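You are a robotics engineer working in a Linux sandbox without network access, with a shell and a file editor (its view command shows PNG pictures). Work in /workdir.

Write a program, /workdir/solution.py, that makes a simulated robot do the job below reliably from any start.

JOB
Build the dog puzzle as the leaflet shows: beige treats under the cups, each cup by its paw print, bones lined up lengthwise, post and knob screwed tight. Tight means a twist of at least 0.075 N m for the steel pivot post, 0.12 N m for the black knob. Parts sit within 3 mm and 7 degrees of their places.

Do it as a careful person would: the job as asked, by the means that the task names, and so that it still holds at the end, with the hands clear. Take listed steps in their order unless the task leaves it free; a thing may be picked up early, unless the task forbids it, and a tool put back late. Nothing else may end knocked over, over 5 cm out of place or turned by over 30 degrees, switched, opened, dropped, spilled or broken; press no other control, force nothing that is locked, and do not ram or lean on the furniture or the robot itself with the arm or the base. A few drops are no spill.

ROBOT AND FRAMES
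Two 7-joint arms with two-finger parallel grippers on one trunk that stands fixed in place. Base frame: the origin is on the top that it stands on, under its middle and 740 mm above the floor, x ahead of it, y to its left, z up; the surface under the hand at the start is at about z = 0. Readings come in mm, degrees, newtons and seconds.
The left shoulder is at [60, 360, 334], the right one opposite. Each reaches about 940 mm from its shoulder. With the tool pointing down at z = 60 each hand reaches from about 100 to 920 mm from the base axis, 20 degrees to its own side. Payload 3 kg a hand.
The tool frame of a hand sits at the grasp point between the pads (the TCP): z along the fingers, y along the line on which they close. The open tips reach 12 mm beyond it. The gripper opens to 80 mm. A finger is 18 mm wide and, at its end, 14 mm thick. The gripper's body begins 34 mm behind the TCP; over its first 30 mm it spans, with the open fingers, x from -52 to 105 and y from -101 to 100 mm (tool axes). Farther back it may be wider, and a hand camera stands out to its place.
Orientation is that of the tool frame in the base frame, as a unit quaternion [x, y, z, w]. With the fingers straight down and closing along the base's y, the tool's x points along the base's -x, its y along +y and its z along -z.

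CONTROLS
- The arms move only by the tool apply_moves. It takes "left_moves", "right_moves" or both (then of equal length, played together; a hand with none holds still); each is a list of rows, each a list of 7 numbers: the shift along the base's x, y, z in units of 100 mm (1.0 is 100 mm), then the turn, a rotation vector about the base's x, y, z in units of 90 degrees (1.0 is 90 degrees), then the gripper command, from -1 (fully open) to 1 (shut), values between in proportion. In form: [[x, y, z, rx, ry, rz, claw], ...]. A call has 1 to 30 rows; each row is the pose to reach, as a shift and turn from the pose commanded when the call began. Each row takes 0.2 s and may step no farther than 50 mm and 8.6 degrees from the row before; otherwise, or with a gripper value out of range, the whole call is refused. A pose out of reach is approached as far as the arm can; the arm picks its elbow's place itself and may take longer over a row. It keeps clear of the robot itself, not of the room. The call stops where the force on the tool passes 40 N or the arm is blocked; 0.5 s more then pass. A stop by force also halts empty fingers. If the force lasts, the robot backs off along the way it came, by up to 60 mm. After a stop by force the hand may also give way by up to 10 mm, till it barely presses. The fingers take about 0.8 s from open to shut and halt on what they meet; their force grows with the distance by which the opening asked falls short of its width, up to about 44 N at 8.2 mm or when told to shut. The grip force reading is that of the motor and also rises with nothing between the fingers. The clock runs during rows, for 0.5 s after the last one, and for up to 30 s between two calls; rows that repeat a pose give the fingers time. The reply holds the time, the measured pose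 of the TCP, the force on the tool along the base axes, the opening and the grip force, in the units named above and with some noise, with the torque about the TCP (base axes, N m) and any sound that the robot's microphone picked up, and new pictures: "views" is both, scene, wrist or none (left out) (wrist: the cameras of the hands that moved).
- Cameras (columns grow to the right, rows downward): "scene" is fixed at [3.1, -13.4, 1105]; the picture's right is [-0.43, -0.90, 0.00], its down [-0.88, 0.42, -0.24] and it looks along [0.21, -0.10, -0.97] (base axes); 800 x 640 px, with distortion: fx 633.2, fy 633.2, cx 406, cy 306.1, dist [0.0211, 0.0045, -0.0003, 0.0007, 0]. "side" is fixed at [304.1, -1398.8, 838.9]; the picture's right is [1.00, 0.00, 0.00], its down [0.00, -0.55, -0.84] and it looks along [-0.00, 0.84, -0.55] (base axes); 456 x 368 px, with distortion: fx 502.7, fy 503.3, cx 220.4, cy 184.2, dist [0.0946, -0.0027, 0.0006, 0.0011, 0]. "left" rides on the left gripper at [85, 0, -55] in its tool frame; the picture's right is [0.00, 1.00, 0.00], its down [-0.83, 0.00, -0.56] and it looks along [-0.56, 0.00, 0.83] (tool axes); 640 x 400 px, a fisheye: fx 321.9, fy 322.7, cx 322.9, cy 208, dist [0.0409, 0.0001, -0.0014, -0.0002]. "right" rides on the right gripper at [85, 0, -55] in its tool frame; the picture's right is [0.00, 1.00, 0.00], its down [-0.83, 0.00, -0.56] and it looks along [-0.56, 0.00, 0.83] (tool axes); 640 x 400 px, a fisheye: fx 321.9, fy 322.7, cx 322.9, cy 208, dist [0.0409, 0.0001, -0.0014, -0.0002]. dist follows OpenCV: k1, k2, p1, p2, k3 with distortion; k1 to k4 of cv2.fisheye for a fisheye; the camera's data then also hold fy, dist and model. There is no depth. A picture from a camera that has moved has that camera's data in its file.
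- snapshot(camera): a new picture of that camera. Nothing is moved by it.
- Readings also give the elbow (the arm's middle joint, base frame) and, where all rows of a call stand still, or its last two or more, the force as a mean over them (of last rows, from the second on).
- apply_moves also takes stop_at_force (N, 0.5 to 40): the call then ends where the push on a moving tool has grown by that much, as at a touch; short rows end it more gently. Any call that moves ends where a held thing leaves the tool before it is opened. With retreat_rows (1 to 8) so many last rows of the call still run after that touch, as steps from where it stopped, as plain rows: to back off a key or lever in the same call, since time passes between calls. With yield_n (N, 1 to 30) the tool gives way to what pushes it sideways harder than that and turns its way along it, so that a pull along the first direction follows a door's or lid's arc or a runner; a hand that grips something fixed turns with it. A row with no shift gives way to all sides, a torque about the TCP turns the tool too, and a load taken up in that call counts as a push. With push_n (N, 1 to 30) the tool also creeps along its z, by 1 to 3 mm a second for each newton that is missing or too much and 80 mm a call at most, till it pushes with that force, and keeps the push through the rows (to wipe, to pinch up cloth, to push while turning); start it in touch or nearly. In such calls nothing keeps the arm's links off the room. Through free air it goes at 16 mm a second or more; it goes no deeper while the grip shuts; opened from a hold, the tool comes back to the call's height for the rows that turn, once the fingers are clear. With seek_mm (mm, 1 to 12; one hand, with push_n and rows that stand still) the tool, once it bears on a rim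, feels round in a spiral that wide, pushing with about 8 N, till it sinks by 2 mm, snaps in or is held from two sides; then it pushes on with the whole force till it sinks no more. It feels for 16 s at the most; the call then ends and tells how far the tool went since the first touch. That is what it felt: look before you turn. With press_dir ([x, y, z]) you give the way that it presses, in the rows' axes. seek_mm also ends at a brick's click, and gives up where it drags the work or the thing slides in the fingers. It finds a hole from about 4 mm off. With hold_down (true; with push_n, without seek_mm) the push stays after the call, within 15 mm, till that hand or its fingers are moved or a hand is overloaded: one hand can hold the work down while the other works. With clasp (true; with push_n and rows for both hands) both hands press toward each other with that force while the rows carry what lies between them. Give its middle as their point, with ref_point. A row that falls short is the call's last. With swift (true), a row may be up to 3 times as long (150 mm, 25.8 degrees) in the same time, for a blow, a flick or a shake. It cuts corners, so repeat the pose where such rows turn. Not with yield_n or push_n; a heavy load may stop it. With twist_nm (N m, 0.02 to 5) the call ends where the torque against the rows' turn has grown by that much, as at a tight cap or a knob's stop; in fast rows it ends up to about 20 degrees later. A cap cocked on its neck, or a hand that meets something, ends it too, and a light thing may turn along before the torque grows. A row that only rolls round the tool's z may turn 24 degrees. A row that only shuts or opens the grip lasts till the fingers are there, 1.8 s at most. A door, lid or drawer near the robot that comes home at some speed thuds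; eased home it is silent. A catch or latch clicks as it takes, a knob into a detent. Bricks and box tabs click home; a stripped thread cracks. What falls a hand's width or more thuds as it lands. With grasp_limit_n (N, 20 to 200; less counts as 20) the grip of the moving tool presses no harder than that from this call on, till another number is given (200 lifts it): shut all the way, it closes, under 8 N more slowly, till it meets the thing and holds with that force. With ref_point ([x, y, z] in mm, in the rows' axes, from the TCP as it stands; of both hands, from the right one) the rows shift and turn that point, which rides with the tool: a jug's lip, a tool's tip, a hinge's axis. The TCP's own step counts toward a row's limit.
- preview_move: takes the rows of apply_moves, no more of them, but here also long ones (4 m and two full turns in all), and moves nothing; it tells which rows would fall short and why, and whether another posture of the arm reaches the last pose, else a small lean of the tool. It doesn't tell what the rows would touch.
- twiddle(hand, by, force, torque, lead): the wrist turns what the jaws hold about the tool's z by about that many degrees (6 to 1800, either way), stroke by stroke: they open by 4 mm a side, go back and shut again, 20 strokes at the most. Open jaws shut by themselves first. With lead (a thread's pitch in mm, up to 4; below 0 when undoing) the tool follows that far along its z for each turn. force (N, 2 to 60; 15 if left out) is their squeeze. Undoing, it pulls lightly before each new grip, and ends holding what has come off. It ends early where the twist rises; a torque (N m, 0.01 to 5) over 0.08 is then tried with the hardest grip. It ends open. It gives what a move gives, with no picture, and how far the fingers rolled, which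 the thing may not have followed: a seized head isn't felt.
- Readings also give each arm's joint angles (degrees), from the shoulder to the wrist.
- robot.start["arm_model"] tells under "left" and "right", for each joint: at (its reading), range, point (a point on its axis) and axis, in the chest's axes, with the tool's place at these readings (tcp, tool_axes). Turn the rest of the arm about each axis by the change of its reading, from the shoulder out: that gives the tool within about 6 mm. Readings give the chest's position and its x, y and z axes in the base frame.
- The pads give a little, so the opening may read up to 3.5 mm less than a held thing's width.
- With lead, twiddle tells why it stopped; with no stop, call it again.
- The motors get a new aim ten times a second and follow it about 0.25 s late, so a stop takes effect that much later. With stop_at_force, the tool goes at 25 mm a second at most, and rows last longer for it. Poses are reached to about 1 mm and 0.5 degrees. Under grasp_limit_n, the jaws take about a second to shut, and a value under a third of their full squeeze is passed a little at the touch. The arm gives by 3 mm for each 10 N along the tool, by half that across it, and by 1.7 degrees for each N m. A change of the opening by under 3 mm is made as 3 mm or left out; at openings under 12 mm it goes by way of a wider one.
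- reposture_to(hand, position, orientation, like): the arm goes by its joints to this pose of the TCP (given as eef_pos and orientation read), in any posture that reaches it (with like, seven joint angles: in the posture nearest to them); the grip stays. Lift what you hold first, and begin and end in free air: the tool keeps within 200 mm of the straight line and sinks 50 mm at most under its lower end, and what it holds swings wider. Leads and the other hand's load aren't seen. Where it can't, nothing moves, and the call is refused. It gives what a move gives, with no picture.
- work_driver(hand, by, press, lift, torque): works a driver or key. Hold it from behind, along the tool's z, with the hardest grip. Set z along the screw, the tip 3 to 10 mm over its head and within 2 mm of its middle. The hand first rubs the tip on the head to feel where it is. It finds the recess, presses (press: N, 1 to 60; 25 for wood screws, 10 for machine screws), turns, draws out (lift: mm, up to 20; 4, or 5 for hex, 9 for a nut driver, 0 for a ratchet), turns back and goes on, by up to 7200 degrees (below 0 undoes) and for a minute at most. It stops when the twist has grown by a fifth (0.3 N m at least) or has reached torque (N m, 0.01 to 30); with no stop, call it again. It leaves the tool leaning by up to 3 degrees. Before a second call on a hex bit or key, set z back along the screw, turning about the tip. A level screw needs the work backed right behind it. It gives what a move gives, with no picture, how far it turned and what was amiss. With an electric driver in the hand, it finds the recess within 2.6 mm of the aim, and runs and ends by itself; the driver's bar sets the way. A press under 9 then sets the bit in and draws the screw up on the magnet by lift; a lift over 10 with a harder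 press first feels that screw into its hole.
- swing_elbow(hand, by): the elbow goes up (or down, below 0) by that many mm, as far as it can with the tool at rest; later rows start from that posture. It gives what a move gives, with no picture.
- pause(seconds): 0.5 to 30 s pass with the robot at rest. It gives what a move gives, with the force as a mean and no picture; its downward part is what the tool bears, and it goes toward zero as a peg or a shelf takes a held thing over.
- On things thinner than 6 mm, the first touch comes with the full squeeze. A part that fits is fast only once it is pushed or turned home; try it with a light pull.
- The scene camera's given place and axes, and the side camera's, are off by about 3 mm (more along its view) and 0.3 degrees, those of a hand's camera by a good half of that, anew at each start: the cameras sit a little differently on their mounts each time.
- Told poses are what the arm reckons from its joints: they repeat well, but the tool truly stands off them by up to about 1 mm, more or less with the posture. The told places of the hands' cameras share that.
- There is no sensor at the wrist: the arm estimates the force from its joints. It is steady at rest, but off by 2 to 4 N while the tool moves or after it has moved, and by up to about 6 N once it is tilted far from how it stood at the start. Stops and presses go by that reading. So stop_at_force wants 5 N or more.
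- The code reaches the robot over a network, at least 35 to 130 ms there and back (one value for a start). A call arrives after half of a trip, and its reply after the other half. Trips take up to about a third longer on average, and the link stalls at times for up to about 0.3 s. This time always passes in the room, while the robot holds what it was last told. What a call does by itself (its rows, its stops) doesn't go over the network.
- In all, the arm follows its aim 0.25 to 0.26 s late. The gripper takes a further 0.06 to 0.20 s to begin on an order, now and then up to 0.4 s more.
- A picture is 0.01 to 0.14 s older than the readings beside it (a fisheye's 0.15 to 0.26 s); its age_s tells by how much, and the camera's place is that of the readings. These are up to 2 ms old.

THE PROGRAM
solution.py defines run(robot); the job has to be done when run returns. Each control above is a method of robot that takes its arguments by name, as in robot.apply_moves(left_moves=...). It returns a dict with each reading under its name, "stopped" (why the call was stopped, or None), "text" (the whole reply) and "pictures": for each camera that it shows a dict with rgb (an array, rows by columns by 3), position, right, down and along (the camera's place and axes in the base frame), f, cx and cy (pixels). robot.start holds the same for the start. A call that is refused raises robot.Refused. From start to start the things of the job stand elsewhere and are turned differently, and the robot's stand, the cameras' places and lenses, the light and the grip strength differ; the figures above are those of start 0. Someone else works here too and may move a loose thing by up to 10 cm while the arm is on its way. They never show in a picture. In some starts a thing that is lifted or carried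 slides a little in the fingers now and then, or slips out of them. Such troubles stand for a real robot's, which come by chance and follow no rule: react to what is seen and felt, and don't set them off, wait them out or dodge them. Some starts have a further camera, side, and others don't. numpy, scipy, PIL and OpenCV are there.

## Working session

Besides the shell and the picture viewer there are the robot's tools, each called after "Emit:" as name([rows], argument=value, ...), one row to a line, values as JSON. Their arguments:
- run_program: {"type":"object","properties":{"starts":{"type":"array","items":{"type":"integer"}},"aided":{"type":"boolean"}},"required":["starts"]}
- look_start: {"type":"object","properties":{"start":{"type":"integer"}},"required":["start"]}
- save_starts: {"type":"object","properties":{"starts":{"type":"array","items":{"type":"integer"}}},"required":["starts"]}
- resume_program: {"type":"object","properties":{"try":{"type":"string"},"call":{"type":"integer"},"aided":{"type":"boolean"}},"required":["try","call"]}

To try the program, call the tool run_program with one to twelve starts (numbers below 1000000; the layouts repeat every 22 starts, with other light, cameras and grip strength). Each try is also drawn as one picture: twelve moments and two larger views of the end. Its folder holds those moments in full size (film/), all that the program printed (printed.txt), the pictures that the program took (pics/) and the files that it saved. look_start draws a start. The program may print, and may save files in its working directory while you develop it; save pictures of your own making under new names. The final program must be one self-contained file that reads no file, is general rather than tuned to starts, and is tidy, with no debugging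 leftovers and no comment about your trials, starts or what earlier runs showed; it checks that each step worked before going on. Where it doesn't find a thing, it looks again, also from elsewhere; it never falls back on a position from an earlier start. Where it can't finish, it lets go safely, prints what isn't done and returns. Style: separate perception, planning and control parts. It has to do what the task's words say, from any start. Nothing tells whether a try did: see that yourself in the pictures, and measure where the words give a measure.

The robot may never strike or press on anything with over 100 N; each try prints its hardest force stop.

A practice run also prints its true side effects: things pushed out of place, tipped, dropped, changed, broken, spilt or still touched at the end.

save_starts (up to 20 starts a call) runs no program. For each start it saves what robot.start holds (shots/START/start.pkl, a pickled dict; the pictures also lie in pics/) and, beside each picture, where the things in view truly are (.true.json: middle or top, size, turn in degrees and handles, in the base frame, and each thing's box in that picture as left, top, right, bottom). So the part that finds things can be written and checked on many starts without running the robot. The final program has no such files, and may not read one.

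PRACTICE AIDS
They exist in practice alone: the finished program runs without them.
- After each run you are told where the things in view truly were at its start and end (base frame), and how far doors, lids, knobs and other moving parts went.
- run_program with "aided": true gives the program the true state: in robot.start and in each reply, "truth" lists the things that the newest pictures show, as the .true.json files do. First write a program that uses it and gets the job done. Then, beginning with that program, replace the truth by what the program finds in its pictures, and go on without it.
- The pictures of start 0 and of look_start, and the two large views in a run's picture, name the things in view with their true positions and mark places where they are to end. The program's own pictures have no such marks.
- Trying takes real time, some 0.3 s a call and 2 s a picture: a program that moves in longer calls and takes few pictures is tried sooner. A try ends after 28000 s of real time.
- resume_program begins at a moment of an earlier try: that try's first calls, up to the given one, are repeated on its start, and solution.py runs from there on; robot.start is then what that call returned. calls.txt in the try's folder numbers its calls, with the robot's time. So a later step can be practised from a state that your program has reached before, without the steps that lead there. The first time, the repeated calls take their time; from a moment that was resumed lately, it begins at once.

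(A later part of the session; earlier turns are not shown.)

Emit:
run_program(starts=[1084,1085,1086,1087,1088,1089,1090,1091,1092,1093,1094,1095])

```text
start 1084: the program ran to its end; ended at 931 s after 366 calls; force stops 0; side effects: none; picture: runs/087_start1084/film.png
truly, at the start (base frame, mm): puzzle board middle [285.0, -228.0, 15.0], turned -80.0 degrees; beige dog treat middle [180.0, 18.0, 8.0], turned -89.0 degrees; red hiding cup middle [328.0, 164.0, 26.0], turned -161.0 degrees; beige dog treat middle [372.0, -23.0, 8.0], turned 85.0 degrees; blue hiding cup middle [184.0, 182.0, 26.0], turned -113.0 degrees; beige dog treat middle [383.0, 45.0, 8.0], turned -89.0 degrees; yellow hiding cup middle [442.0, -249.0, 26.0], turned -15.0 degrees; beige dog treat middle [256.0, 15.0, 8.0], turned -114.0 degrees; green hiding cup middle [413.0, 233.0, 26.0], turned 114.0 degrees; orange treat bone middle [111.0, -509.0, 11.0], turned -126.0 degrees; brown dog treat middle [436.0, -24.0, 8.0], turned -36.0 degrees; brown dog treat middle [342.0, 100.0, 8.0], turned -99.0 degrees; teal treat bone middle [286.0, -523.0, 11.0], turned -99.0 degrees; brown dog treat middle [487.0, -176.0, 8.0], turned 107.0 degrees; brown dog treat middle [477.0, 27.0, 8.0], turned 28.0 degrees; white cover bone middle [452.0, -482.0, 8.0], turned 24.0 degrees
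truly, at the end (base frame, mm): puzzle board middle [286.0, -228.0, 15.0], turned -80.0 degrees; beige dog treat middle [265.0, -356.0, 22.0], turned -93.0 degrees; red hiding cup middle [224.0, -116.0, 49.0], turned 178.0 degrees; beige dog treat middle [307.0, -99.0, 22.0], turned 80.0 degrees; blue hiding cup middle [306.0, -101.0, 49.0], turned -104.0 degrees; beige dog treat middle [348.0, -341.0, 22.0], turned 176.0 degrees; yellow hiding cup middle [265.0, -356.0, 49.0], turned -51.0 degrees; beige dog treat middle [225.0, -115.0, 22.0], turned -119.0 degrees; green hiding cup middle [348.0, -341.0, 49.0], turned 4.0 degrees; orange treat bone middle [286.0, -228.0, 56.0], turned 100.0 degrees; brown dog treat middle [295.0, -277.0, 57.0], turned 33.0 degrees; brown dog treat middle [278.0, -178.0, 77.0], turned -149.0 degrees; teal treat bone middle [287.0, -228.0, 77.0], turned 99.0 degrees; brown dog treat middle [278.0, -177.0, 56.0], turned -18.0 degrees; brown dog treat middle [296.0, -277.0, 78.0], turned -37.0 degrees; white cover bone middle [287.0, -228.0, 95.0], turned 99.0 degrees

start 1085: the program ran to its end; ended at 930 s after 368 calls; force stops 0; side effects: none; picture: runs/087_start1085/film.png
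truly, at the start (base frame, mm): puzzle board middle [286.0, -121.0, 15.0], turned -83.0 degrees; beige dog treat middle [206.0, 158.0, 8.0], turned 178.0 degrees; red hiding cup middle [319.0, 327.0, 26.0], turned -21.0 degrees; beige dog treat middle [250.0, 236.0, 8.0], turned -174.0 degrees; blue hiding cup middle [147.0, 216.0, 26.0], turned 173.0 degrees; beige dog treat middle [291.0, 84.0, 8.0], turned -115.0 degrees; yellow hiding cup middle [440.0, -26.0, 26.0], turned -77.0 degrees; beige dog treat middle [431.0, 74.0, 8.0], turned -73.0 degrees; green hiding cup middle [528.0, 231.0, 26.0], turned -138.0 degrees; orange treat bone middle [181.0, -475.0, 11.0], turned 162.0 degrees; brown dog treat middle [241.0, 111.0, 8.0], turned -89.0 degrees; brown dog treat middle [344.0, 96.0, 8.0], turned -101.0 degrees; teal treat bone middle [340.0, -443.0, 11.0], turned -100.0 degrees; brown dog treat middle [496.0, 132.0, 8.0], turned 174.0 degrees; brown dog treat middle [300.0, 205.0, 8.0], turned -55.0 degrees; white cover bone middle [435.0, -436.0, 8.0], turned 85.0 degrees
truly, at the end (base frame, mm): puzzle board middle [285.0, -120.0, 15.0], turned -83.0 degrees; beige dog treat middle [258.0, -246.0, 22.0], turned -100.0 degrees; red hiding cup middle [230.0, -3.0, 49.0], turned -12.0 degrees; beige dog treat middle [342.0, -236.0, 22.0], turned -152.0 degrees; blue hiding cup middle [313.0, 6.0, 49.0], turned 165.0 degrees; beige dog treat middle [228.0, -4.0, 22.0], turned -123.0 degrees; yellow hiding cup middle [259.0, -246.0, 49.0], turned -85.0 degrees; beige dog treat middle [312.0, 7.0, 22.0], turned -81.0 degrees; green hiding cup middle [342.0, -235.0, 49.0], turned -146.0 degrees; orange treat bone middle [285.0, -120.0, 56.0], turned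 -83.0 degrees; brown dog treat middle [291.0, -170.0, 56.0], turned -157.0 degrees; brown dog treat middle [279.0, -70.0, 57.0], turned 161.0 degrees; teal treat bone middle [285.0, -120.0, 77.0], turned 97.0 degrees; brown dog treat middle [292.0, -169.0, 77.0], turned 165.0 degrees; brown dog treat middle [280.0, -67.0, 78.0], turned -78.0 degrees; white cover bone middle [285.0, -119.0, 95.0], turned 97.0 degrees

start 1086: the program ran to its end; ended at 901 s after 366 calls; force stops 0; side effects: none; picture: runs/087_start1086/film.png
truly, at the start (base frame, mm): puzzle board middle [261.0, -222.0, 15.0], turned -87.0 degrees; beige dog treat middle [155.0, -20.0, 8.0], turned -15.0 degrees; red hiding cup middle [296.0, 145.0, 26.0], turned -104.0 degrees; beige dog treat middle [69.0, 73.0, 8.0], turned 148.0 degrees; blue hiding cup middle [81.0, 172.0, 26.0], turned -95.0 degrees; beige dog treat middle [283.0, 5.0, 8.0], turned 163.0 degrees; yellow hiding cup middle [427.0, -130.0, 26.0], turned 96.0 degrees; beige dog treat middle [322.0, 75.0, 8.0], turned -73.0 degrees; green hiding cup middle [603.0, 137.0, 26.0], turned -62.0 degrees; orange treat bone middle [191.0, -523.0, 11.0], turned -68.0 degrees; brown dog treat middle [338.0, 13.0, 8.0], turned -105.0 degrees; brown dog treat middle [361.0, 169.0, 8.0], turned 0.0 degrees; teal treat bone middle [315.0, -519.0, 11.0], turned -101.0 degrees; brown dog treat middle [584.0, -35.0, 8.0], turned 115.0 degrees; brown dog treat middle [458.0, 82.0, 8.0], turned -113.0 degrees; white cover bone middle [473.0, -504.0, 8.0], turned -67.0 degrees
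truly, at the end (base frame, mm): puzzle board middle [262.0, -222.0, 15.0], turned -87.0 degrees; beige dog treat middle [215.0, -102.0, 22.0], turned 10.0 degrees; red hiding cup middle [214.0, -102.0, 49.0], turned -56.0 degrees; blue hiding cup middle [297.0, -98.0, 49.0], turned -46.0 degrees; beige dog treat middle [299.0, -97.0, 22.0], turned 165.0 degrees; yellow hiding cup middle [227.0, -346.0, 49.0], turned -6.0 degrees; beige dog treat middle [226.0, -346.0, 22.0], turned 141.0 degrees; green hiding cup middle [311.0, -342.0, 49.0], turned -74.0 degrees; orange treat bone middle [262.0, -222.0, 56.0], turned 93.0 degrees; brown dog treat middle [260.0, -171.0, 57.0], turned -178.0 degrees; brown dog treat middle [265.0, -272.0, 77.0], turned -19.0 degrees; teal treat bone middle [262.0, -222.0, 77.0], turned 93.0 degrees; brown dog treat middle [265.0, -272.0, 56.0], turned 164.0 degrees; brown dog treat middle [260.0, -171.0, 78.0], turned -171.0 degrees; white cover bone middle [263.0, -221.0, 95.0], turned -87.0 degrees; grey spacer middle [262.0, -222.0, 38.0], turned 3.0 degrees
the part slipped out of the fingers

start 1087: the program ran to its end; ended at 968 s after 383 calls; force stops 0; side effects: none; picture: runs/087_start1087/film.png
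truly, at the start (base frame, mm): puzzle board middle [284.0, 186.0, 15.0], turned 96.0 degrees; beige dog treat middle [165.0, 387.0, 8.0], turned -107.0 degrees; red hiding cup middle [351.0, 670.0, 26.0], turned 18.0 degrees; beige dog treat middle [314.0, 522.0, 8.0], turned 87.0 degrees; blue hiding cup middle [211.0, 555.0, 26.0], turned -111.0 degrees; beige dog treat middle [272.0, 395.0, 8.0], turned 32.0 degrees; yellow hiding cup middle [463.0, 346.0, 26.0], turned 100.0 degrees; beige dog treat middle [239.0, 448.0, 8.0], turned -70.0 degrees; green hiding cup middle [595.0, 529.0, 26.0], turned -156.0 degrees; orange treat bone middle [122.0, -106.0, 11.0], turned -98.0 degrees; brown dog treat middle [381.0, 392.0, 8.0], turned -105.0 degrees; brown dog treat middle [438.0, 451.0, 8.0], turned 166.0 degrees; teal treat bone middle [322.0, -114.0, 11.0], turned -111.0 degrees; brown dog treat middle [501.0, 463.0, 8.0], turned -94.0 degrees; brown dog treat middle [324.0, 441.0, 8.0], turned 28.0 degrees; white cover bone middle [431.0, -178.0, 8.0], turned -79.0 degrees
truly, at the end (base frame, mm): puzzle board middle [284.0, 187.0, 15.0], turned 96.0 degrees; beige dog treat middle [230.0, 305.0, 22.0], turned -84.0 degrees; red hiding cup middle [338.0, 70.0, 49.0], turned -81.0 degrees; beige dog treat middle [338.0, 69.0, 22.0], turned -87.0 degrees; blue hiding cup middle [254.0, 61.0, 49.0], turned -120.0 degrees; beige dog treat middle [254.0, 60.0, 22.0], turned 98.0 degrees; yellow hiding cup middle [314.0, 312.0, 49.0], turned -166.0 degrees; beige dog treat middle [314.0, 312.0, 22.0], turned -50.0 degrees; green hiding cup middle [230.0, 304.0, 49.0], turned -120.0 degrees; orange treat bone middle [284.0, 186.0, 56.0], turned -84.0 degrees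; brown dog treat middle [288.0, 136.0, 56.0], turned -84.0 degrees; brown dog treat middle [290.0, 135.0, 77.0], turned 112.0 degrees; teal treat bone middle [284.0, 186.0, 77.0], turned -84.0 degrees; brown dog treat middle [279.0, 237.0, 78.0], turned -44.0 degrees; brown dog treat middle [279.0, 237.0, 57.0], turned -116.0 degrees; white cover bone middle [284.0, 186.0, 95.0], turned -84.0 degrees
the right arm was stopped: the arm fell short

start 1088: the program ran to its end; ended at 858 s after 342 calls; force stops 0; side effects: none; picture: runs/087_start1088/film.png
truly, at the start (base frame, mm): puzzle board middle [305.0, -10.0, 15.0], turned -90.0 degrees; beige dog treat middle [201.0, 206.0, 8.0], turned -42.0 degrees; red hiding cup middle [332.0, 444.0, 26.0], turned -38.0 degrees; beige dog treat middle [215.0, 321.0, 8.0], turned 99.0 degrees; blue hiding cup middle [88.0, 210.0, 26.0], turned 8.0 degrees; beige dog treat middle [325.0, 244.0, 8.0], turned -16.0 degrees; yellow hiding cup middle [588.0, 141.0, 26.0], turned -73.0 degrees; beige dog treat middle [302.0, 360.0, 8.0], turned -121.0 degrees; green hiding cup middle [402.0, 318.0, 26.0], turned -161.0 degrees; orange treat bone middle [192.0, -226.0, 11.0], turned -175.0 degrees; brown dog treat middle [403.0, 208.0, 8.0], turned 80.0 degrees; brown dog treat middle [330.0, 292.0, 8.0], turned 160.0 degrees; teal treat bone middle [281.0, -347.0, 11.0], turned 166.0 degrees; brown dog treat middle [501.0, 189.0, 8.0], turned 121.0 degrees; brown dog treat middle [576.0, 216.0, 8.0], turned 162.0 degrees; white cover bone middle [440.0, -314.0, 8.0], turned -106.0 degrees
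truly, at the end (base frame, mm): puzzle board middle [305.0, -10.0, 15.0], turned -90.0 degrees; beige dog treat middle [263.0, -132.0, 22.0], turned 4.0 degrees; red hiding cup middle [263.0, 113.0, 49.0], turned -83.0 degrees; beige dog treat middle [347.0, -132.0, 22.0], turned 126.0 degrees; blue hiding cup middle [346.0, 112.0, 49.0], turned -37.0 degrees; beige dog treat middle [262.0, 112.0, 22.0], turned -58.0 degrees; yellow hiding cup middle [263.0, -132.0, 49.0], turned -163.0 degrees; beige dog treat middle [348.0, 112.0, 22.0], turned -174.0 degrees; green hiding cup middle [347.0, -133.0, 49.0], turned 169.0 degrees; orange treat bone middle [305.0, -10.0, 56.0], turned -90.0 degrees; brown dog treat middle [305.0, 40.0, 57.0], turned 95.0 degrees; brown dog treat middle [305.0, 41.0, 78.0], turned -155.0 degrees; teal treat bone middle [305.0, -9.0, 76.0], turned 90.0 degrees; brown dog treat middle [305.0, -60.0, 56.0], turned -160.0 degrees; brown dog treat middle [306.0, -60.0, 77.0], turned -108.0 degrees; white cover bone middle [305.0, -10.0, 94.0], turned -90.0 degrees
the right arm was stopped: stopped (right hand): the held thing left the tool; the commanded pose is now the measured one

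start 1089: the program ran to its end; ended at 918 s after 377 calls; force stops 0; side effects: none; picture: runs/087_start1089/film.png
truly, at the start (base frame, mm): puzzle board middle [298.0, -208.0, 15.0], turned -91.0 degrees; beige dog treat middle [131.0, -45.0, 8.0], turned 70.0 degrees; red hiding cup middle [331.0, 187.0, 26.0], turned 28.0 degrees; beige dog treat middle [43.0, 71.0, 8.0], turned 13.0 degrees; blue hiding cup middle [222.0, 123.0, 26.0], turned 39.0 degrees; beige dog treat middle [169.0, 9.0, 8.0], turned -104.0 degrees; yellow hiding cup middle [438.0, -132.0, 26.0], turned -46.0 degrees; beige dog treat middle [222.0, 7.0, 8.0], turned -148.0 degrees; green hiding cup middle [519.0, 124.0, 26.0], turned -27.0 degrees; orange treat bone middle [189.0, -471.0, 11.0], turned 33.0 degrees; brown dog treat middle [432.0, -61.0, 8.0], turned -31.0 degrees; brown dog treat middle [475.0, 38.0, 8.0], turned 127.0 degrees; teal treat bone middle [314.0, -533.0, 11.0], turned -95.0 degrees; brown dog treat middle [327.0, 52.0, 8.0], turned -77.0 degrees; brown dog treat middle [366.0, 108.0, 8.0], turned -92.0 degrees; white cover bone middle [441.0, -531.0, 8.0], turned -77.0 degrees
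truly, at the end (base frame, mm): puzzle board middle [298.0, -208.0, 15.0], turned -91.0 degrees; beige dog treat middle [253.0, -329.0, 22.0], turned 84.0 degrees; red hiding cup middle [257.0, -85.0, 49.0], turned 71.0 degrees; blue hiding cup middle [341.0, -85.0, 49.0], turned -6.0 degrees; beige dog treat middle [342.0, -86.0, 22.0], turned -105.0 degrees; yellow hiding cup middle [255.0, -329.0, 49.0], turned -121.0 degrees; beige dog treat middle [257.0, -85.0, 22.0], turned -164.0 degrees; green hiding cup middle [338.0, -330.0, 49.0], turned -118.0 degrees; orange treat bone middle [298.0, -207.0, 56.0], turned -90.0 degrees; brown dog treat middle [298.0, -155.0, 57.0], turned -69.0 degrees; brown dog treat middle [299.0, -157.0, 78.0], turned 80.0 degrees; teal treat bone middle [297.0, -208.0, 77.0], turned 89.0 degrees; brown dog treat middle [298.0, -257.0, 56.0], turned -32.0 degrees; brown dog treat middle [296.0, -258.0, 77.0], turned -168.0 degrees; white cover bone middle [298.0, -208.0, 95.0], turned -91.0 degrees; grey spacer middle [297.0, -208.0, 38.0], turned -134.0 degrees

start 1090: the program ran to its end; ended at 944 s after 382 calls; force stops 0; side effects: none; picture: runs/087_start1090/film.png
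truly, at the start (base frame, mm): puzzle board middle [305.0, 190.0, 15.0], turned -90.0 degrees; beige dog treat middle [177.0, 327.0, 8.0], turned -55.0 degrees; red hiding cup middle [348.0, 604.0, 26.0], turned 112.0 degrees; beige dog treat middle [195.0, 508.0, 8.0], turned -141.0 degrees; blue hiding cup middle [231.0, 593.0, 26.0], turned 146.0 degrees; beige dog treat middle [283.0, 460.0, 8.0], turned -82.0 degrees; yellow hiding cup middle [472.0, 282.0, 26.0], turned -12.0 degrees; beige dog treat middle [224.0, 425.0, 8.0], turned -110.0 degrees; green hiding cup middle [473.0, 597.0, 26.0], turned -95.0 degrees; orange treat bone middle [157.0, -70.0, 11.0], turned -21.0 degrees; brown dog treat middle [416.0, 398.0, 8.0], turned 157.0 degrees; brown dog treat middle [344.0, 521.0, 8.0], turned 135.0 degrees; teal treat bone middle [288.0, -92.0, 11.0], turned -90.0 degrees; brown dog treat middle [581.0, 287.0, 8.0], turned 101.0 degrees; brown dog treat middle [473.0, 397.0, 8.0], turned -77.0 degrees; white cover bone middle [455.0, -165.0, 8.0], turned 81.0 degrees
truly, at the end (base frame, mm): puzzle board middle [306.0, 190.0, 15.0], turned -90.0 degrees; beige dog treat middle [348.0, 67.0, 22.0], turned -61.0 degrees; red hiding cup middle [264.0, 312.0, 49.0], turned 111.0 degrees; beige dog treat middle [349.0, 311.0, 22.0], turned -126.0 degrees; blue hiding cup middle [349.0, 311.0, 49.0], turned 101.0 degrees; beige dog treat middle [265.0, 312.0, 22.0], turned 55.0 degrees; yellow hiding cup middle [263.0, 68.0, 49.0], turned -72.0 degrees; beige dog treat middle [263.0, 68.0, 22.0], turned -50.0 degrees; green hiding cup middle [347.0, 67.0, 49.0], turned 144.0 degrees; orange treat bone middle [306.0, 190.0, 56.0], turned -91.0 degrees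; brown dog treat middle [306.0, 240.0, 56.0], turned -173.0 degrees; brown dog treat middle [306.0, 138.0, 78.0], turned 44.0 degrees; teal treat bone middle [307.0, 190.0, 77.0], turned -91.0 degrees; brown dog treat middle [307.0, 241.0, 77.0], turned 55.0 degrees; brown dog treat middle [306.0, 139.0, 57.0], turned -168.0 degrees; white cover bone middle [307.0, 190.0, 95.0], turned 90.0 degrees

start 1091: the program ran to its end; ended at 897 s after 354 calls; force stops 0; side effects: none; picture: runs/087_start1091/film.png
truly, at the start (base frame, mm): puzzle board middle [322.0, -186.0, 15.0], turned -93.0 degrees; beige dog treat middle [141.0, -50.0, 8.0], turned 20.0 degrees; red hiding cup middle [286.0, 228.0, 26.0], turned 21.0 degrees; beige dog treat middle [135.0, 15.0, 8.0], turned 130.0 degrees; blue hiding cup middle [166.0, 183.0, 26.0], turned 71.0 degrees; beige dog treat middle [299.0, 31.0, 8.0], turned -111.0 degrees; yellow hiding cup middle [566.0, -92.0, 26.0], turned 136.0 degrees; beige dog treat middle [228.0, 27.0, 8.0], turned -43.0 degrees; green hiding cup middle [444.0, 173.0, 26.0], turned 94.0 degrees; orange treat bone middle [199.0, -496.0, 11.0], turned -44.0 degrees; brown dog treat middle [402.0, 43.0, 8.0], turned -117.0 degrees; brown dog treat middle [356.0, 117.0, 8.0], turned -29.0 degrees; teal treat bone middle [326.0, -488.0, 11.0], turned -96.0 degrees; brown dog treat middle [564.0, 12.0, 8.0], turned 146.0 degrees; brown dog treat middle [469.0, 86.0, 8.0], turned -1.0 degrees; white cover bone middle [428.0, -506.0, 8.0], turned 101.0 degrees
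truly, at the end (base frame, mm): puzzle board middle [322.0, -186.0, 15.0], turned -93.0 degrees; beige dog treat middle [273.0, -306.0, 22.0], turned 32.0 degrees; red hiding cup middle [288.0, -62.0, 49.0], turned -43.0 degrees; beige dog treat middle [356.0, -311.0, 22.0], turned -144.0 degrees; blue hiding cup middle [371.0, -67.0, 49.0], turned 53.0 degrees; beige dog treat middle [288.0, -63.0, 22.0], turned -114.0 degrees; yellow hiding cup middle [273.0, -306.0, 49.0], turned 88.0 degrees; beige dog treat middle [371.0, -67.0, 22.0], turned -61.0 degrees; green hiding cup middle [358.0, -311.0, 49.0], turned 75.0 degrees; orange treat bone middle [322.0, -186.0, 56.0], turned 87.0 degrees; brown dog treat middle [326.0, -135.0, 77.0], turned -91.0 degrees; teal treat bone middle [323.0, -186.0, 77.0], turned 87.0 degrees; brown dog treat middle [320.0, -236.0, 57.0], turned 113.0 degrees; white cover bone middle [321.0, -186.0, 95.0], turned 86.0 degrees; grey spacer middle [323.0, -186.0, 38.0], turned 67.0 degrees; brass collar middle [321.0, -186.0, 110.0], turned 135.0 degrees

start 1092: the program ran to its end; ended at 931 s after 374 calls; force stops 0; side effects: none; picture: runs/087_start1092/film.png
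truly, at the start (base frame, mm): puzzle board middle [321.0, -222.0, 15.0], turned -87.0 degrees; beige dog treat middle [128.0, -30.0, 8.0], turned 141.0 degrees; red hiding cup middle [386.0, 220.0, 26.0], turned 109.0 degrees; beige dog treat middle [201.0, 8.0, 8.0], turned -27.0 degrees; blue hiding cup middle [163.0, 113.0, 26.0], turned 33.0 degrees; beige dog treat middle [169.0, -85.0, 8.0], turned -173.0 degrees; yellow hiding cup middle [498.0, -168.0, 26.0], turned 177.0 degrees; beige dog treat middle [260.0, 4.0, 8.0], turned 14.0 degrees; green hiding cup middle [504.0, 37.0, 26.0], turned 149.0 degrees; orange treat bone middle [151.0, -487.0, 11.0], turned 130.0 degrees; brown dog treat middle [471.0, -101.0, 8.0], turned -86.0 degrees; brown dog treat middle [398.0, 12.0, 8.0], turned 78.0 degrees; teal treat bone middle [298.0, -499.0, 11.0], turned -118.0 degrees; brown dog treat middle [570.0, -153.0, 8.0], turned 37.0 degrees; brown dog treat middle [492.0, 144.0, 8.0], turned -13.0 degrees; white cover bone middle [463.0, -462.0, 8.0], turned -5.0 degrees
truly, at the end (base frame, mm): puzzle board middle [320.0, -222.0, 15.0], turned -87.0 degrees; beige dog treat middle [284.0, -346.0, 22.0], turned 174.0 degrees; red hiding cup middle [271.0, -102.0, 49.0], turned 82.0 degrees; beige dog treat middle [368.0, -341.0, 22.0], turned -53.0 degrees; blue hiding cup middle [355.0, -98.0, 49.0], turned 21.0 degrees; beige dog treat middle [271.0, -102.0, 22.0], turned -155.0 degrees; yellow hiding cup middle [284.0, -346.0, 49.0], turned 165.0 degrees; beige dog treat middle [355.0, -98.0, 22.0], turned 32.0 degrees; green hiding cup middle [368.0, -342.0, 49.0], turned 166.0 degrees; orange treat bone middle [319.0, -221.0, 56.0], turned 93.0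 degrees; brown dog treat middle [317.0, -171.0, 56.0], turned -128.0 degrees; brown dog treat middle [317.0, -171.0, 77.0], turned 51.0 degrees; teal treat bone middle [320.0, -221.0, 77.0], turned 93.0 degrees; brown dog treat middle [323.0, -270.0, 57.0], turned 100.0 degrees; brown dog treat middle [322.0, -273.0, 78.0], turned -56.0 degrees; white cover bone middle [320.0, -222.0, 95.0], turned 93.0 degrees

start 1093: the program ran to its end; ended at 939 s after 386 calls; force stops 0; side effects: none; picture: runs/087_start1093/film.png
truly, at the start (base frame, mm): puzzle board middle [324.0, -133.0, 15.0], turned -88.0 degrees; beige dog treat middle [215.0, 103.0, 8.0], turned -142.0 degrees; red hiding cup middle [287.0, 329.0, 26.0], turned -4.0 degrees; beige dog treat middle [141.0, 82.0, 8.0], turned 154.0 degrees; blue hiding cup middle [99.0, 170.0, 26.0], turned -82.0 degrees; beige dog treat middle [283.0, 93.0, 8.0], turned -12.0 degrees; yellow hiding cup middle [516.0, 22.0, 26.0], turned 86.0 degrees; beige dog treat middle [201.0, 185.0, 8.0], turned -96.0 degrees; green hiding cup middle [392.0, 311.0, 26.0], turned -26.0 degrees; orange treat bone middle [207.0, -499.0, 11.0], turned -97.0 degrees; brown dog treat middle [458.0, 43.0, 8.0], turned 157.0 degrees; brown dog treat middle [253.0, 213.0, 8.0], turned -84.0 degrees; teal treat bone middle [311.0, -410.0, 11.0], turned -100.0 degrees; brown dog treat middle [435.0, 119.0, 8.0], turned -92.0 degrees; brown dog treat middle [437.0, 166.0, 8.0], turned -123.0 degrees; white cover bone middle [433.0, -399.0, 8.0], turned -80.0 degrees
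truly, at the end (base frame, mm): puzzle board middle [323.0, -132.0, 15.0], turned -88.0 degrees; beige dog treat middle [363.0, -9.0, 22.0], turned -176.0 degrees; red hiding cup middle [279.0, -11.0, 49.0], turned 13.0 degrees; blue hiding cup middle [362.0, -9.0, 49.0], turned -128.0 degrees; beige dog treat middle [278.0, -11.0, 22.0], turned -25.0 degrees; yellow hiding cup middle [285.0, -256.0, 49.0], turned 27.0 degrees; beige dog treat middle [369.0, -253.0, 22.0], turned -128.0 degrees; green hiding cup middle [369.0, -253.0, 49.0], turned -14.0 degrees; orange treat bone middle [324.0, -133.0, 56.0], turned -89.0 degrees; brown dog treat middle [323.0, -82.0, 56.0], turned 143.0 degrees; brown dog treat middle [325.0, -182.0, 78.0], turned -157.0 degrees; teal treat bone middle [323.0, -133.0, 77.0], turned -88.0 degrees; brown dog treat middle [325.0, -184.0, 57.0], turned -152.0 degrees; brown dog treat middle [322.0, -81.0, 77.0], turned 179.0 degrees; white cover bone middle [324.0, -132.0, 95.0], turned 91.0 degrees; grey spacer middle [323.0, -133.0, 38.0], turned -118.0 degrees
the red cup isn't between the fingers
the left arm was stopped: stopped (left hand): the held thing left the tool; the commanded pose is now the measured one
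the part slipped out of the fingers

start 1094: the program ran to its end; ended at 1034 s after 418 calls; force stops 0; side effects: none; picture: runs/087_start1094/film.png
truly, at the start (base frame, mm): puzzle board middle [264.0, -210.0, 15.0], turned 73.0 degrees; beige dog treat middle [173.0, 53.0, 8.0], turned 105.0 degrees; red hiding cup middle [294.0, 252.0, 26.0], turned 28.0 degrees; beige dog treat middle [140.0, 101.0, 8.0], turned 69.0 degrees; blue hiding cup middle [87.0, 175.0, 26.0], turned 76.0 degrees; beige dog treat middle [231.0, 4.0, 8.0], turned 82.0 degrees; yellow hiding cup middle [454.0, -152.0, 26.0], turned 105.0 degrees; beige dog treat middle [250.0, 94.0, 8.0], turned -45.0 degrees; green hiding cup middle [416.0, 285.0, 26.0], turned 81.0 degrees; orange treat bone middle [122.0, -500.0, 11.0], turned -118.0 degrees; brown dog treat middle [321.0, 15.0, 8.0], turned -96.0 degrees; brown dog treat middle [344.0, 81.0, 8.0], turned -111.0 degrees; teal treat bone middle [281.0, -491.0, 11.0], turned -100.0 degrees; brown dog treat middle [473.0, 30.0, 8.0], turned -113.0 degrees; brown dog treat middle [462.0, 110.0, 8.0], turned 137.0 degrees; white cover bone middle [386.0, -560.0, 8.0], turned -88.0 degrees
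truly, at the end (base frame, mm): puzzle board middle [263.0, -210.0, 15.0], turned 73.0 degrees; red hiding cup middle [268.0, -339.0, 49.0], turned 86.0 degrees; blue hiding cup middle [187.0, -315.0, 49.0], turned 166.0 degrees; yellow hiding cup middle [339.0, -106.0, 49.0], turned 118.0 degrees; green hiding cup middle [259.0, -81.0, 49.0], turned 5.0 degrees; orange treat bone middle [263.0, -210.0, 56.0], turned 74.0 degrees; brown dog treat middle [248.0, -259.0, 57.0], turned -157.0 degrees; brown dog treat middle [277.0, -162.0, 56.0], turned -175.0 degrees; teal treat bone middle [263.0, -210.0, 77.0], turned 73.0 degrees; brown dog treat middle [250.0, -260.0, 78.0], turned -175.0 degrees; brown dog treat middle [277.0, -162.0, 77.0], turned 76.0 degrees; white cover bone middle [264.0, -210.0, 95.0], turned 73.0 degrees; grey spacer middle [264.0, -210.0, 38.0], turned 84.0 degrees; brass collar middle [264.0, -210.0, 110.0], turned -4.0 degrees; steel pivot post middle [263.0, -210.0, 73.0], turned -45.0 degrees; black knob middle [263.0, -210.0, 133.0], turned -51.0 degrees
the part slipped out of the fingers

start 1095: the program ran to its end; ended at 913 s after 358 calls; force stops 0; side effects: none; picture: runs/087_start1095/film.png
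truly, at the start (base frame, mm): puzzle board middle [294.0, -219.0, 15.0], turned -96.0 degrees; beige dog treat middle [135.0, -3.0, 8.0], turned -83.0 degrees; red hiding cup middle [337.0, 265.0, 26.0], turned 0.0 degrees; beige dog treat middle [124.0, 43.0, 8.0], turned -115.0 degrees; blue hiding cup middle [239.0, 144.0, 26.0], turned 99.0 degrees; beige dog treat middle [401.0, 17.0, 8.0], turned -55.0 degrees; yellow hiding cup middle [506.0, -229.0, 26.0], turned -27.0 degrees; beige dog treat middle [349.0, -16.0, 8.0], turned -59.0 degrees; green hiding cup middle [564.0, 130.0, 26.0], turned 156.0 degrees; orange treat bone middle [196.0, -493.0, 11.0], turned -68.0 degrees; brown dog treat middle [228.0, 2.0, 8.0], turned -14.0 degrees; brown dog treat middle [479.0, 45.0, 8.0], turned -179.0 degrees; teal treat bone middle [324.0, -584.0, 11.0], turned 114.0 degrees; brown dog treat middle [632.0, -23.0, 8.0], turned -93.0 degrees; brown dog treat middle [543.0, 47.0, 8.0], turned 106.0 degrees; white cover bone middle [430.0, -511.0, 8.0], turned -95.0 degrees
truly, at the end (base frame, mm): puzzle board middle [293.0, -218.0, 15.0], turned -96.0 degrees; beige dog treat middle [239.0, -336.0, 22.0], turned 31.0 degrees; red hiding cup middle [264.0, -92.0, 49.0], turned -81.0 degrees; beige dog treat middle [323.0, -344.0, 22.0], turned -31.0 degrees; blue hiding cup middle [348.0, -100.0, 49.0], turned 94.0 degrees; beige dog treat middle [347.0, -102.0, 22.0], turned -61.0 degrees; yellow hiding cup middle [239.0, -336.0, 49.0], turned -78.0 degrees; beige dog treat middle [264.0, -92.0, 22.0], turned -65.0 degrees; green hiding cup middle [323.0, -344.0, 49.0], turned 60.0 degrees; orange treat bone middle [293.0, -218.0, 56.0], turned 84.0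 degrees; brown dog treat middle [298.0, -168.0, 57.0], turned -50.0 degrees; brown dog treat middle [288.0, -267.0, 56.0], turned -125.0 degrees; teal treat bone middle [293.0, -218.0, 77.0], turned -96.0 degrees; brown dog treat middle [289.0, -268.0, 77.0], turned -99.0 degrees; brown dog treat middle [299.0, -168.0, 78.0], turned 101.0 degrees; white cover bone middle [293.0, -217.0, 94.0], turned 84.0 degrees
```

```bash
cd /workdir && ls && cat final.sh && cat mk.sh && N=9 python3 dev/sum.py 087 | head -120
```

```text
dev
final.sh
mk.sh
pics
runs
shots
solution.py
src
start0
tmp
#!/bin/sh
# builds the tidy solution.py: the sources without their note(...) lines, and no harness
cd /workdir && cat src/a_parts.py src/b_see.py src/c_kin.py src/d_plan.py src/e_control.py src/f_job.py | grep -v '^ *note(' > solution.py
python3 dev/lint.py solution.py && wc -l solution.py && md5sum solution.py
#!/bin/sh
# ./mk.sh [TRY STEP [LAST_STEP]]  (resume from a checkpoint)
cd /workdir && cat src/a_parts.py src/b_see.py src/c_kin.py src/d_plan.py src/e_control.py src/f_job.py > tmp/core.py && cat tmp/core.py dev/harness.py > solution.py
if [ -n "$1" ]; then echo "RESUME = ('$1', $2, ${3:-99})" >> solution.py; grep "STEP $2 " runs/$1/log.txt; else echo "RESUME = None" >> solution.py; fi
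python3 -c "import solution" && wc -l tmp/core.py
== 087_start1084
 10 orange b|#185 t431 plan orange bone [112.1 -505.8 0.0] right 27.39 -126.01 (p=-45, o=57.0, s=0.0, k=0.0, tip=0.0, higher=0.0, wall=False) [
== 087_start1085
 4 red cup  |#96 t195 held [-0.9 -0.5 -5.3] [0.3 0.1 0.0] 0.88 0.83 20.80
 8 post     |#158 t302 held [-0.3 -0.9 -20.2] [-0.0 -0.0 0.0] 0.81 0.88 11.30
 10 orange b|#188 t432 plan orange bone [182.0 -475.7 0.0] right 23.00 -18.16 (p=-31, o=57.0, s=0.0, k=0.0, tip=0.0, higher=0.0, wall=False) [-
 14 brown tr|#294 t632 rest brown treat [0.3 -1.6 0.1] 0.00 0.39 1.00
 15 brown tr|#310 t662 rest brown treat [0.6 2.9 3.5] 0.00 0.62 1.00
== 087_start1086
 4 red cup  |#100 t202 lower True 4.48 [-0.3 0.1 4.5] [-3.2 1.3 1.1]
 4 red cup  |#100 t202 seek [-0.3 0.1 4.5]
 5 blue cup |#116 t231 lower True 4.64 [-0.1 -0.0 4.6] [-2.1 1.0 2.0]
 5 blue cup |#116 t231 seek [-0.1 -0.0 4.6]
 5 blue cup |#117 t232 lower True 4.64 [-0.1 -0.1 4.6] [-3.2 0.3 0.3]
 5 blue cup |#118 t238    stopped: stopped in row 3 (right hand): it sank and bears again, or is held from two sides; the commanded pose is now
 5 blue cup |#118 t238 seek [0.0 -1.7 -0.9]
 8 post     |#176 t416 twiddle True 312.00 [261.8, -222.8, 97.1]
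 16 white bo|#308 t652    stopped: stopped in row 4 (right hand): the held thing left the tool; the commanded pose is now the measured one
...
 16 white bo|#308 t652 SLIP apply_moves right [473.3 -504.5 93.3] from [473.1 -503.9 48.1] w 7.30
 16 white bo|#308 t652 PRINT the part slipped out of the fingers
== 087_start1087
 3 beige tre|#72 t157 plan yellow cup [461.3 347.1 0.0] right 11.66 60.00 (p=36, o=0, s=0.0, k=0.0, tip=0.0, higher=0.0, wall=False) [59.9 51.7
 3 beige tre|#84 t188 rake [164.3 387.3 0.0] 0.70 [193.2 363.3 75.1] [206.6 398.6 55.1] 20.00
 3 beige tre|#98 t213 PRINT the right arm was stopped: the arm fell short
 12 brown tr|#268 t598 steer [9.3 -29.0 -20.0 22.8 38.5 44.7 121.7] [-4.6 0.2 6.3 -0.1 -3.4 0.3 2.0]
 12 brown tr|#270 t604 steered [-6.9 0.5 9.5 -0.4 -5.3 0.9 3.1]
 12 brown tr|#278 t615 base orange bone [-0.5 -0.4 -1.3] -0.08 0.67 0.89
 15 brown tr|#321 t696 base teal bone [-0.5 -0.9 0.1] -0.00 0.68 0.63
 15 brown tr|#327 t704 base teal bone [-0.4 -1.7 -0.8] 0.03 0.69 0.83
 18 knob    |#377 t959 twiddle True 710.00 [284.8, 186.6, 135.2]
== 087_start1088
 7 green cup|#137 t258 lower True 4.61 [-0.2 0.3 4.6] [0.0 -1.8 0.9]
 7 green cup|#137 t258 seek [-0.2 0.3 4.6]
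 17 collar  |#302 t629 SLIP reposture_to right [451.5 184.7 90.2] from [451.3 184.4 90.2] w 0.00
 17 collar  |#302 t629 PRINT the right arm was stopped: stopped (right hand): the held thing left the tool; the commanded pose is now the measu
== 087_start1089
 4 red cup  |#102 t201 held [-0.4 -0.3 -3.6] [0.0 0.4 0.0] 0.85 0.83 20.70
 10 orange b|#194 t433 plan orange bone [189.1 -471.4 0.0] left 33.51 32.83 (p=-31, o=57.0, s=0.0, k=0.0, tip=0.0, higher=0.0, wall=False) [55.
== 087_start1090
 0 beige tre|#23 t62    pv: right hand would fall short: row 1 (row 1: the arm would meet the robot's body; short by 9.0 mm and 0.0 degrees; no
 3 beige tre|#76 t160 plan yellow cup [467.1 280.9 0.0] right 11.55 75.00 (p=30, o=0, s=0.0, k=0.0, tip=0.0, higher=0.0, wall=False) [63.6 43.7
 3 beige tre|#78 t170 seen [472.1 281.6 0.0] 0.72 5.09 False
 3 beige tre|#86 t182 rake [176.9 326.6 0.0] 0.68 [189.0 323.0 73.1] [228.7 402.4 51.6] 0.00
== 087_start1091
 13 teal bon|#238 t530 search [318.8 -236.8] True
== 087_start1092
 8 post     |#161 t309 lower True 7.50 [-0.2 -0.3 7.5] [0.6 2.2 1.5]
 8 post     |#161 t309 seek [-0.2 -0.3 7.5]
 8 post     |#162 t310 lower True 6.90 [-0.1 -0.3 6.9] [0.9 2.7 -0.3]
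 8 post     |#163 t315    stopped: stopped in row 3 (left hand): it sank and bears again, or is held from two sides; the commanded pose is now 
 8 post     |#163 t315 seek [-1.4 1.2 0.2]
 10 orange b|#186 t421 plan orange bone [150.8 -488.7 0.0] right 20.74 -49.71 (p=-38, o=57.0, s=0.0, k=0.0, tip=0.0, higher=0.0, wall=False) [-
== 087_start1093
 4 red cup  |#86 t172 bottom [287.4 330.7 -0.3] 0.01 0.96 [-0.6 -0.2 44.9]
 4 red cup  |#86 t172 PRINT the red cup isn't between the fingers
 4 red cup  |#101 t196 lower True 3.84 [-0.4 0.1 3.8] [2.8 -0.1 2.1]
 4 red cup  |#101 t196 seek [-0.4 0.1 3.8]
 9 spacer   |#181 t408 SLIP reposture_to left [225.7 -329.2 99.7] from [220.1 -345.9 91.5] w 0.00
 9 spacer   |#181 t408 PRINT the left arm was stopped: stopped (left hand): the held thing left the tool; the commanded pose is now the measure
 10 orange b|#199 t447 plan orange bone [206.9 -498.2 0.0] right 21.04 -97.04 (p=-38, o=57.0, s=0.0, k=0.0, tip=0.0, higher=0.0, wall=False) [-
 10 orange b|#230 t509 held [0.7 -0.4 -6.1] [0.2 0.7 0.1] 0.92 0.61 33.80
 11 brown tr|#251 t544 base orange bone [0.5 -0.7 0.5] 0.04 0.69 0.68
...
 13 teal bon|#274 t585 PRINT the part slipped out of the fingers
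 16 white bo|#336 t696 held [-1.4 0.4 -5.3] [-0.1 -0.5 0.1] 0.89 0.61 33.60
== 087_start1094
 9 spacer   |#176 t409    stopped: stopped in row 2 (left hand): the held thing left the tool; the commanded pose is now the measured one
 9 spacer   |#176 t409 SLIP apply_moves left [426.6 -74.9 89.5] from [426.2 -75.1 45.0] w 0.00
 9 spacer   |#176 t409 PRINT the part slipped out of the fingers
 9 spacer   |#179 t413 plan spacer [432.0 -78.3 0.0] left 47.72 49.65 (p=0, o=np.float64(0.0), s=0.0, k=0, tip=-50, higher=0.0, wall=False) [49
 9 spacer   |#181 t425 plan spacer [431.3 -78.4 0.0] left 35.93 53.05 (p=-45, o=np.float64(0.0), s=0.0, k=180, tip=71, higher=0.0, wall=False) 
 9 spacer   |#184 t432 plan spacer [430.9 -78.8 0.0] left 45.83 50.88 (p=0, o=np.float64(0.0), s=0.0, k=0, tip=-50, higher=0.0, wall=False) [49
 9 spacer   |#187 t439 plan spacer [431.0 -78.3 0.0] left 35.93 52.71 (p=-45, o=np.float64(0.0), s=0.0, k=180, tip=71, higher=0.0, wall=False) 
 9 spacer   |#190 t447 plan spacer [430.9 -78.8 0.0] left 45.82 52.71 (p=0, o=np.float64(0.0), s=0.0, k=0, tip=-50, higher=0.0, wall=False) [49
 10 orange b|#223 t509 plan orange bone [122.6 -501.2 0.0] right 24.82 -118.04 (p=-45, o=57.0, s=0.0, k=0.0, tip=0.0, higher=0.0, wall=False) [
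...
 17 collar  |#382 t798 seek [-1.0 1.4 1.8]
 18 knob    |#397 t825 held [-0.1 -0.0 -2.5] [-0.1 -1.2 0.0] 0.90 0.82 32.60
== 087_start1095
 7 green cup|#147 t290 lower True 4.47 [-0.5 0.1 4.5] [-2.1 3.3 1.0]
 7 green cup|#147 t290 seek [-0.5 0.1 4.5]
```

```bash
cd /workdir; ls runs/087_start1087; grep -n "" runs/087_start1087/log.txt | sed -n '1,400p' | grep -E "#(7[0-9]|8[0-9]|9[0-9]|10[0-9]) " | cut -c1-230
```

```text
calls.txt
check.pkl
film
film.png
log.txt
pics
printed.txt
rec.pkl
solution.py
31:#72 t157 base board [0.1 0.0 -0.3] 0.03 0.91 0.63
32:#72 t157 rest beige treat [-0.6 0.2 2.6] 0.00 0.61 1.00
33:#72 t157 STEP 3 beige treat
34:#72 t157 plan yellow cup [461.3 347.1 0.0] right 11.66 60.00 Grip(width=22, pitch=36, offset=0, side=0.0, skew=0.0, tip=0.0, higher=0.0, wall=False) [59.9 51.7 0.3 85.6 -2.6 6.7 2.5] -164.98 [190.6 379.8 30.0]
35:#75 t174 seen [463.7 346.9 0.0] 0.71 2.41 False
36:#77 t178 bottom [463.6 347.0 0.0] 0.78 1.00 [28.3 -0.2 38.8]
37:#78 t180 grip 21.00 33.20
38:#83 t188 held [0.3 -0.1 -0.0] [0.0 -0.2 -0.0] 0.64 0.86 20.70
39:#84 t188 rake [164.3 387.3 0.0] 0.70 [193.2 363.3 75.1] [206.6 398.6 55.1] 20.00
40:#94 t205 held [0.1 0.1 -0.1] [0.1 0.1 -0.0] 0.64 0.86 20.70
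41:#96 t210 lower False 0.86 [0.5 0.7 0.9] [1.7 -0.2 5.1]
42:#98 t213 PRINT the right arm was stopped: the arm fell short
43:#101 t217 plan beige treat [195.9 413.3 0.0] right 15.40 165.00 Grip(width=25, pitch=24, offset=0.0, side=0.0, skew=0.0, tip=0.0, higher=0.0, wall=False) [55.8 69.2 36.6 55.9 -11.3 61.7 -88.3] -174.17 direct
44:#103 t224 seen [195.3 413.1 0.0] 0.82 0.60 False
45:#105 t229 bottom [196.1 412.8 0.9] 0.85 1.00 [7.5 -0.2 16.1]
46:#106 t231 grip 23.00 10.00
```

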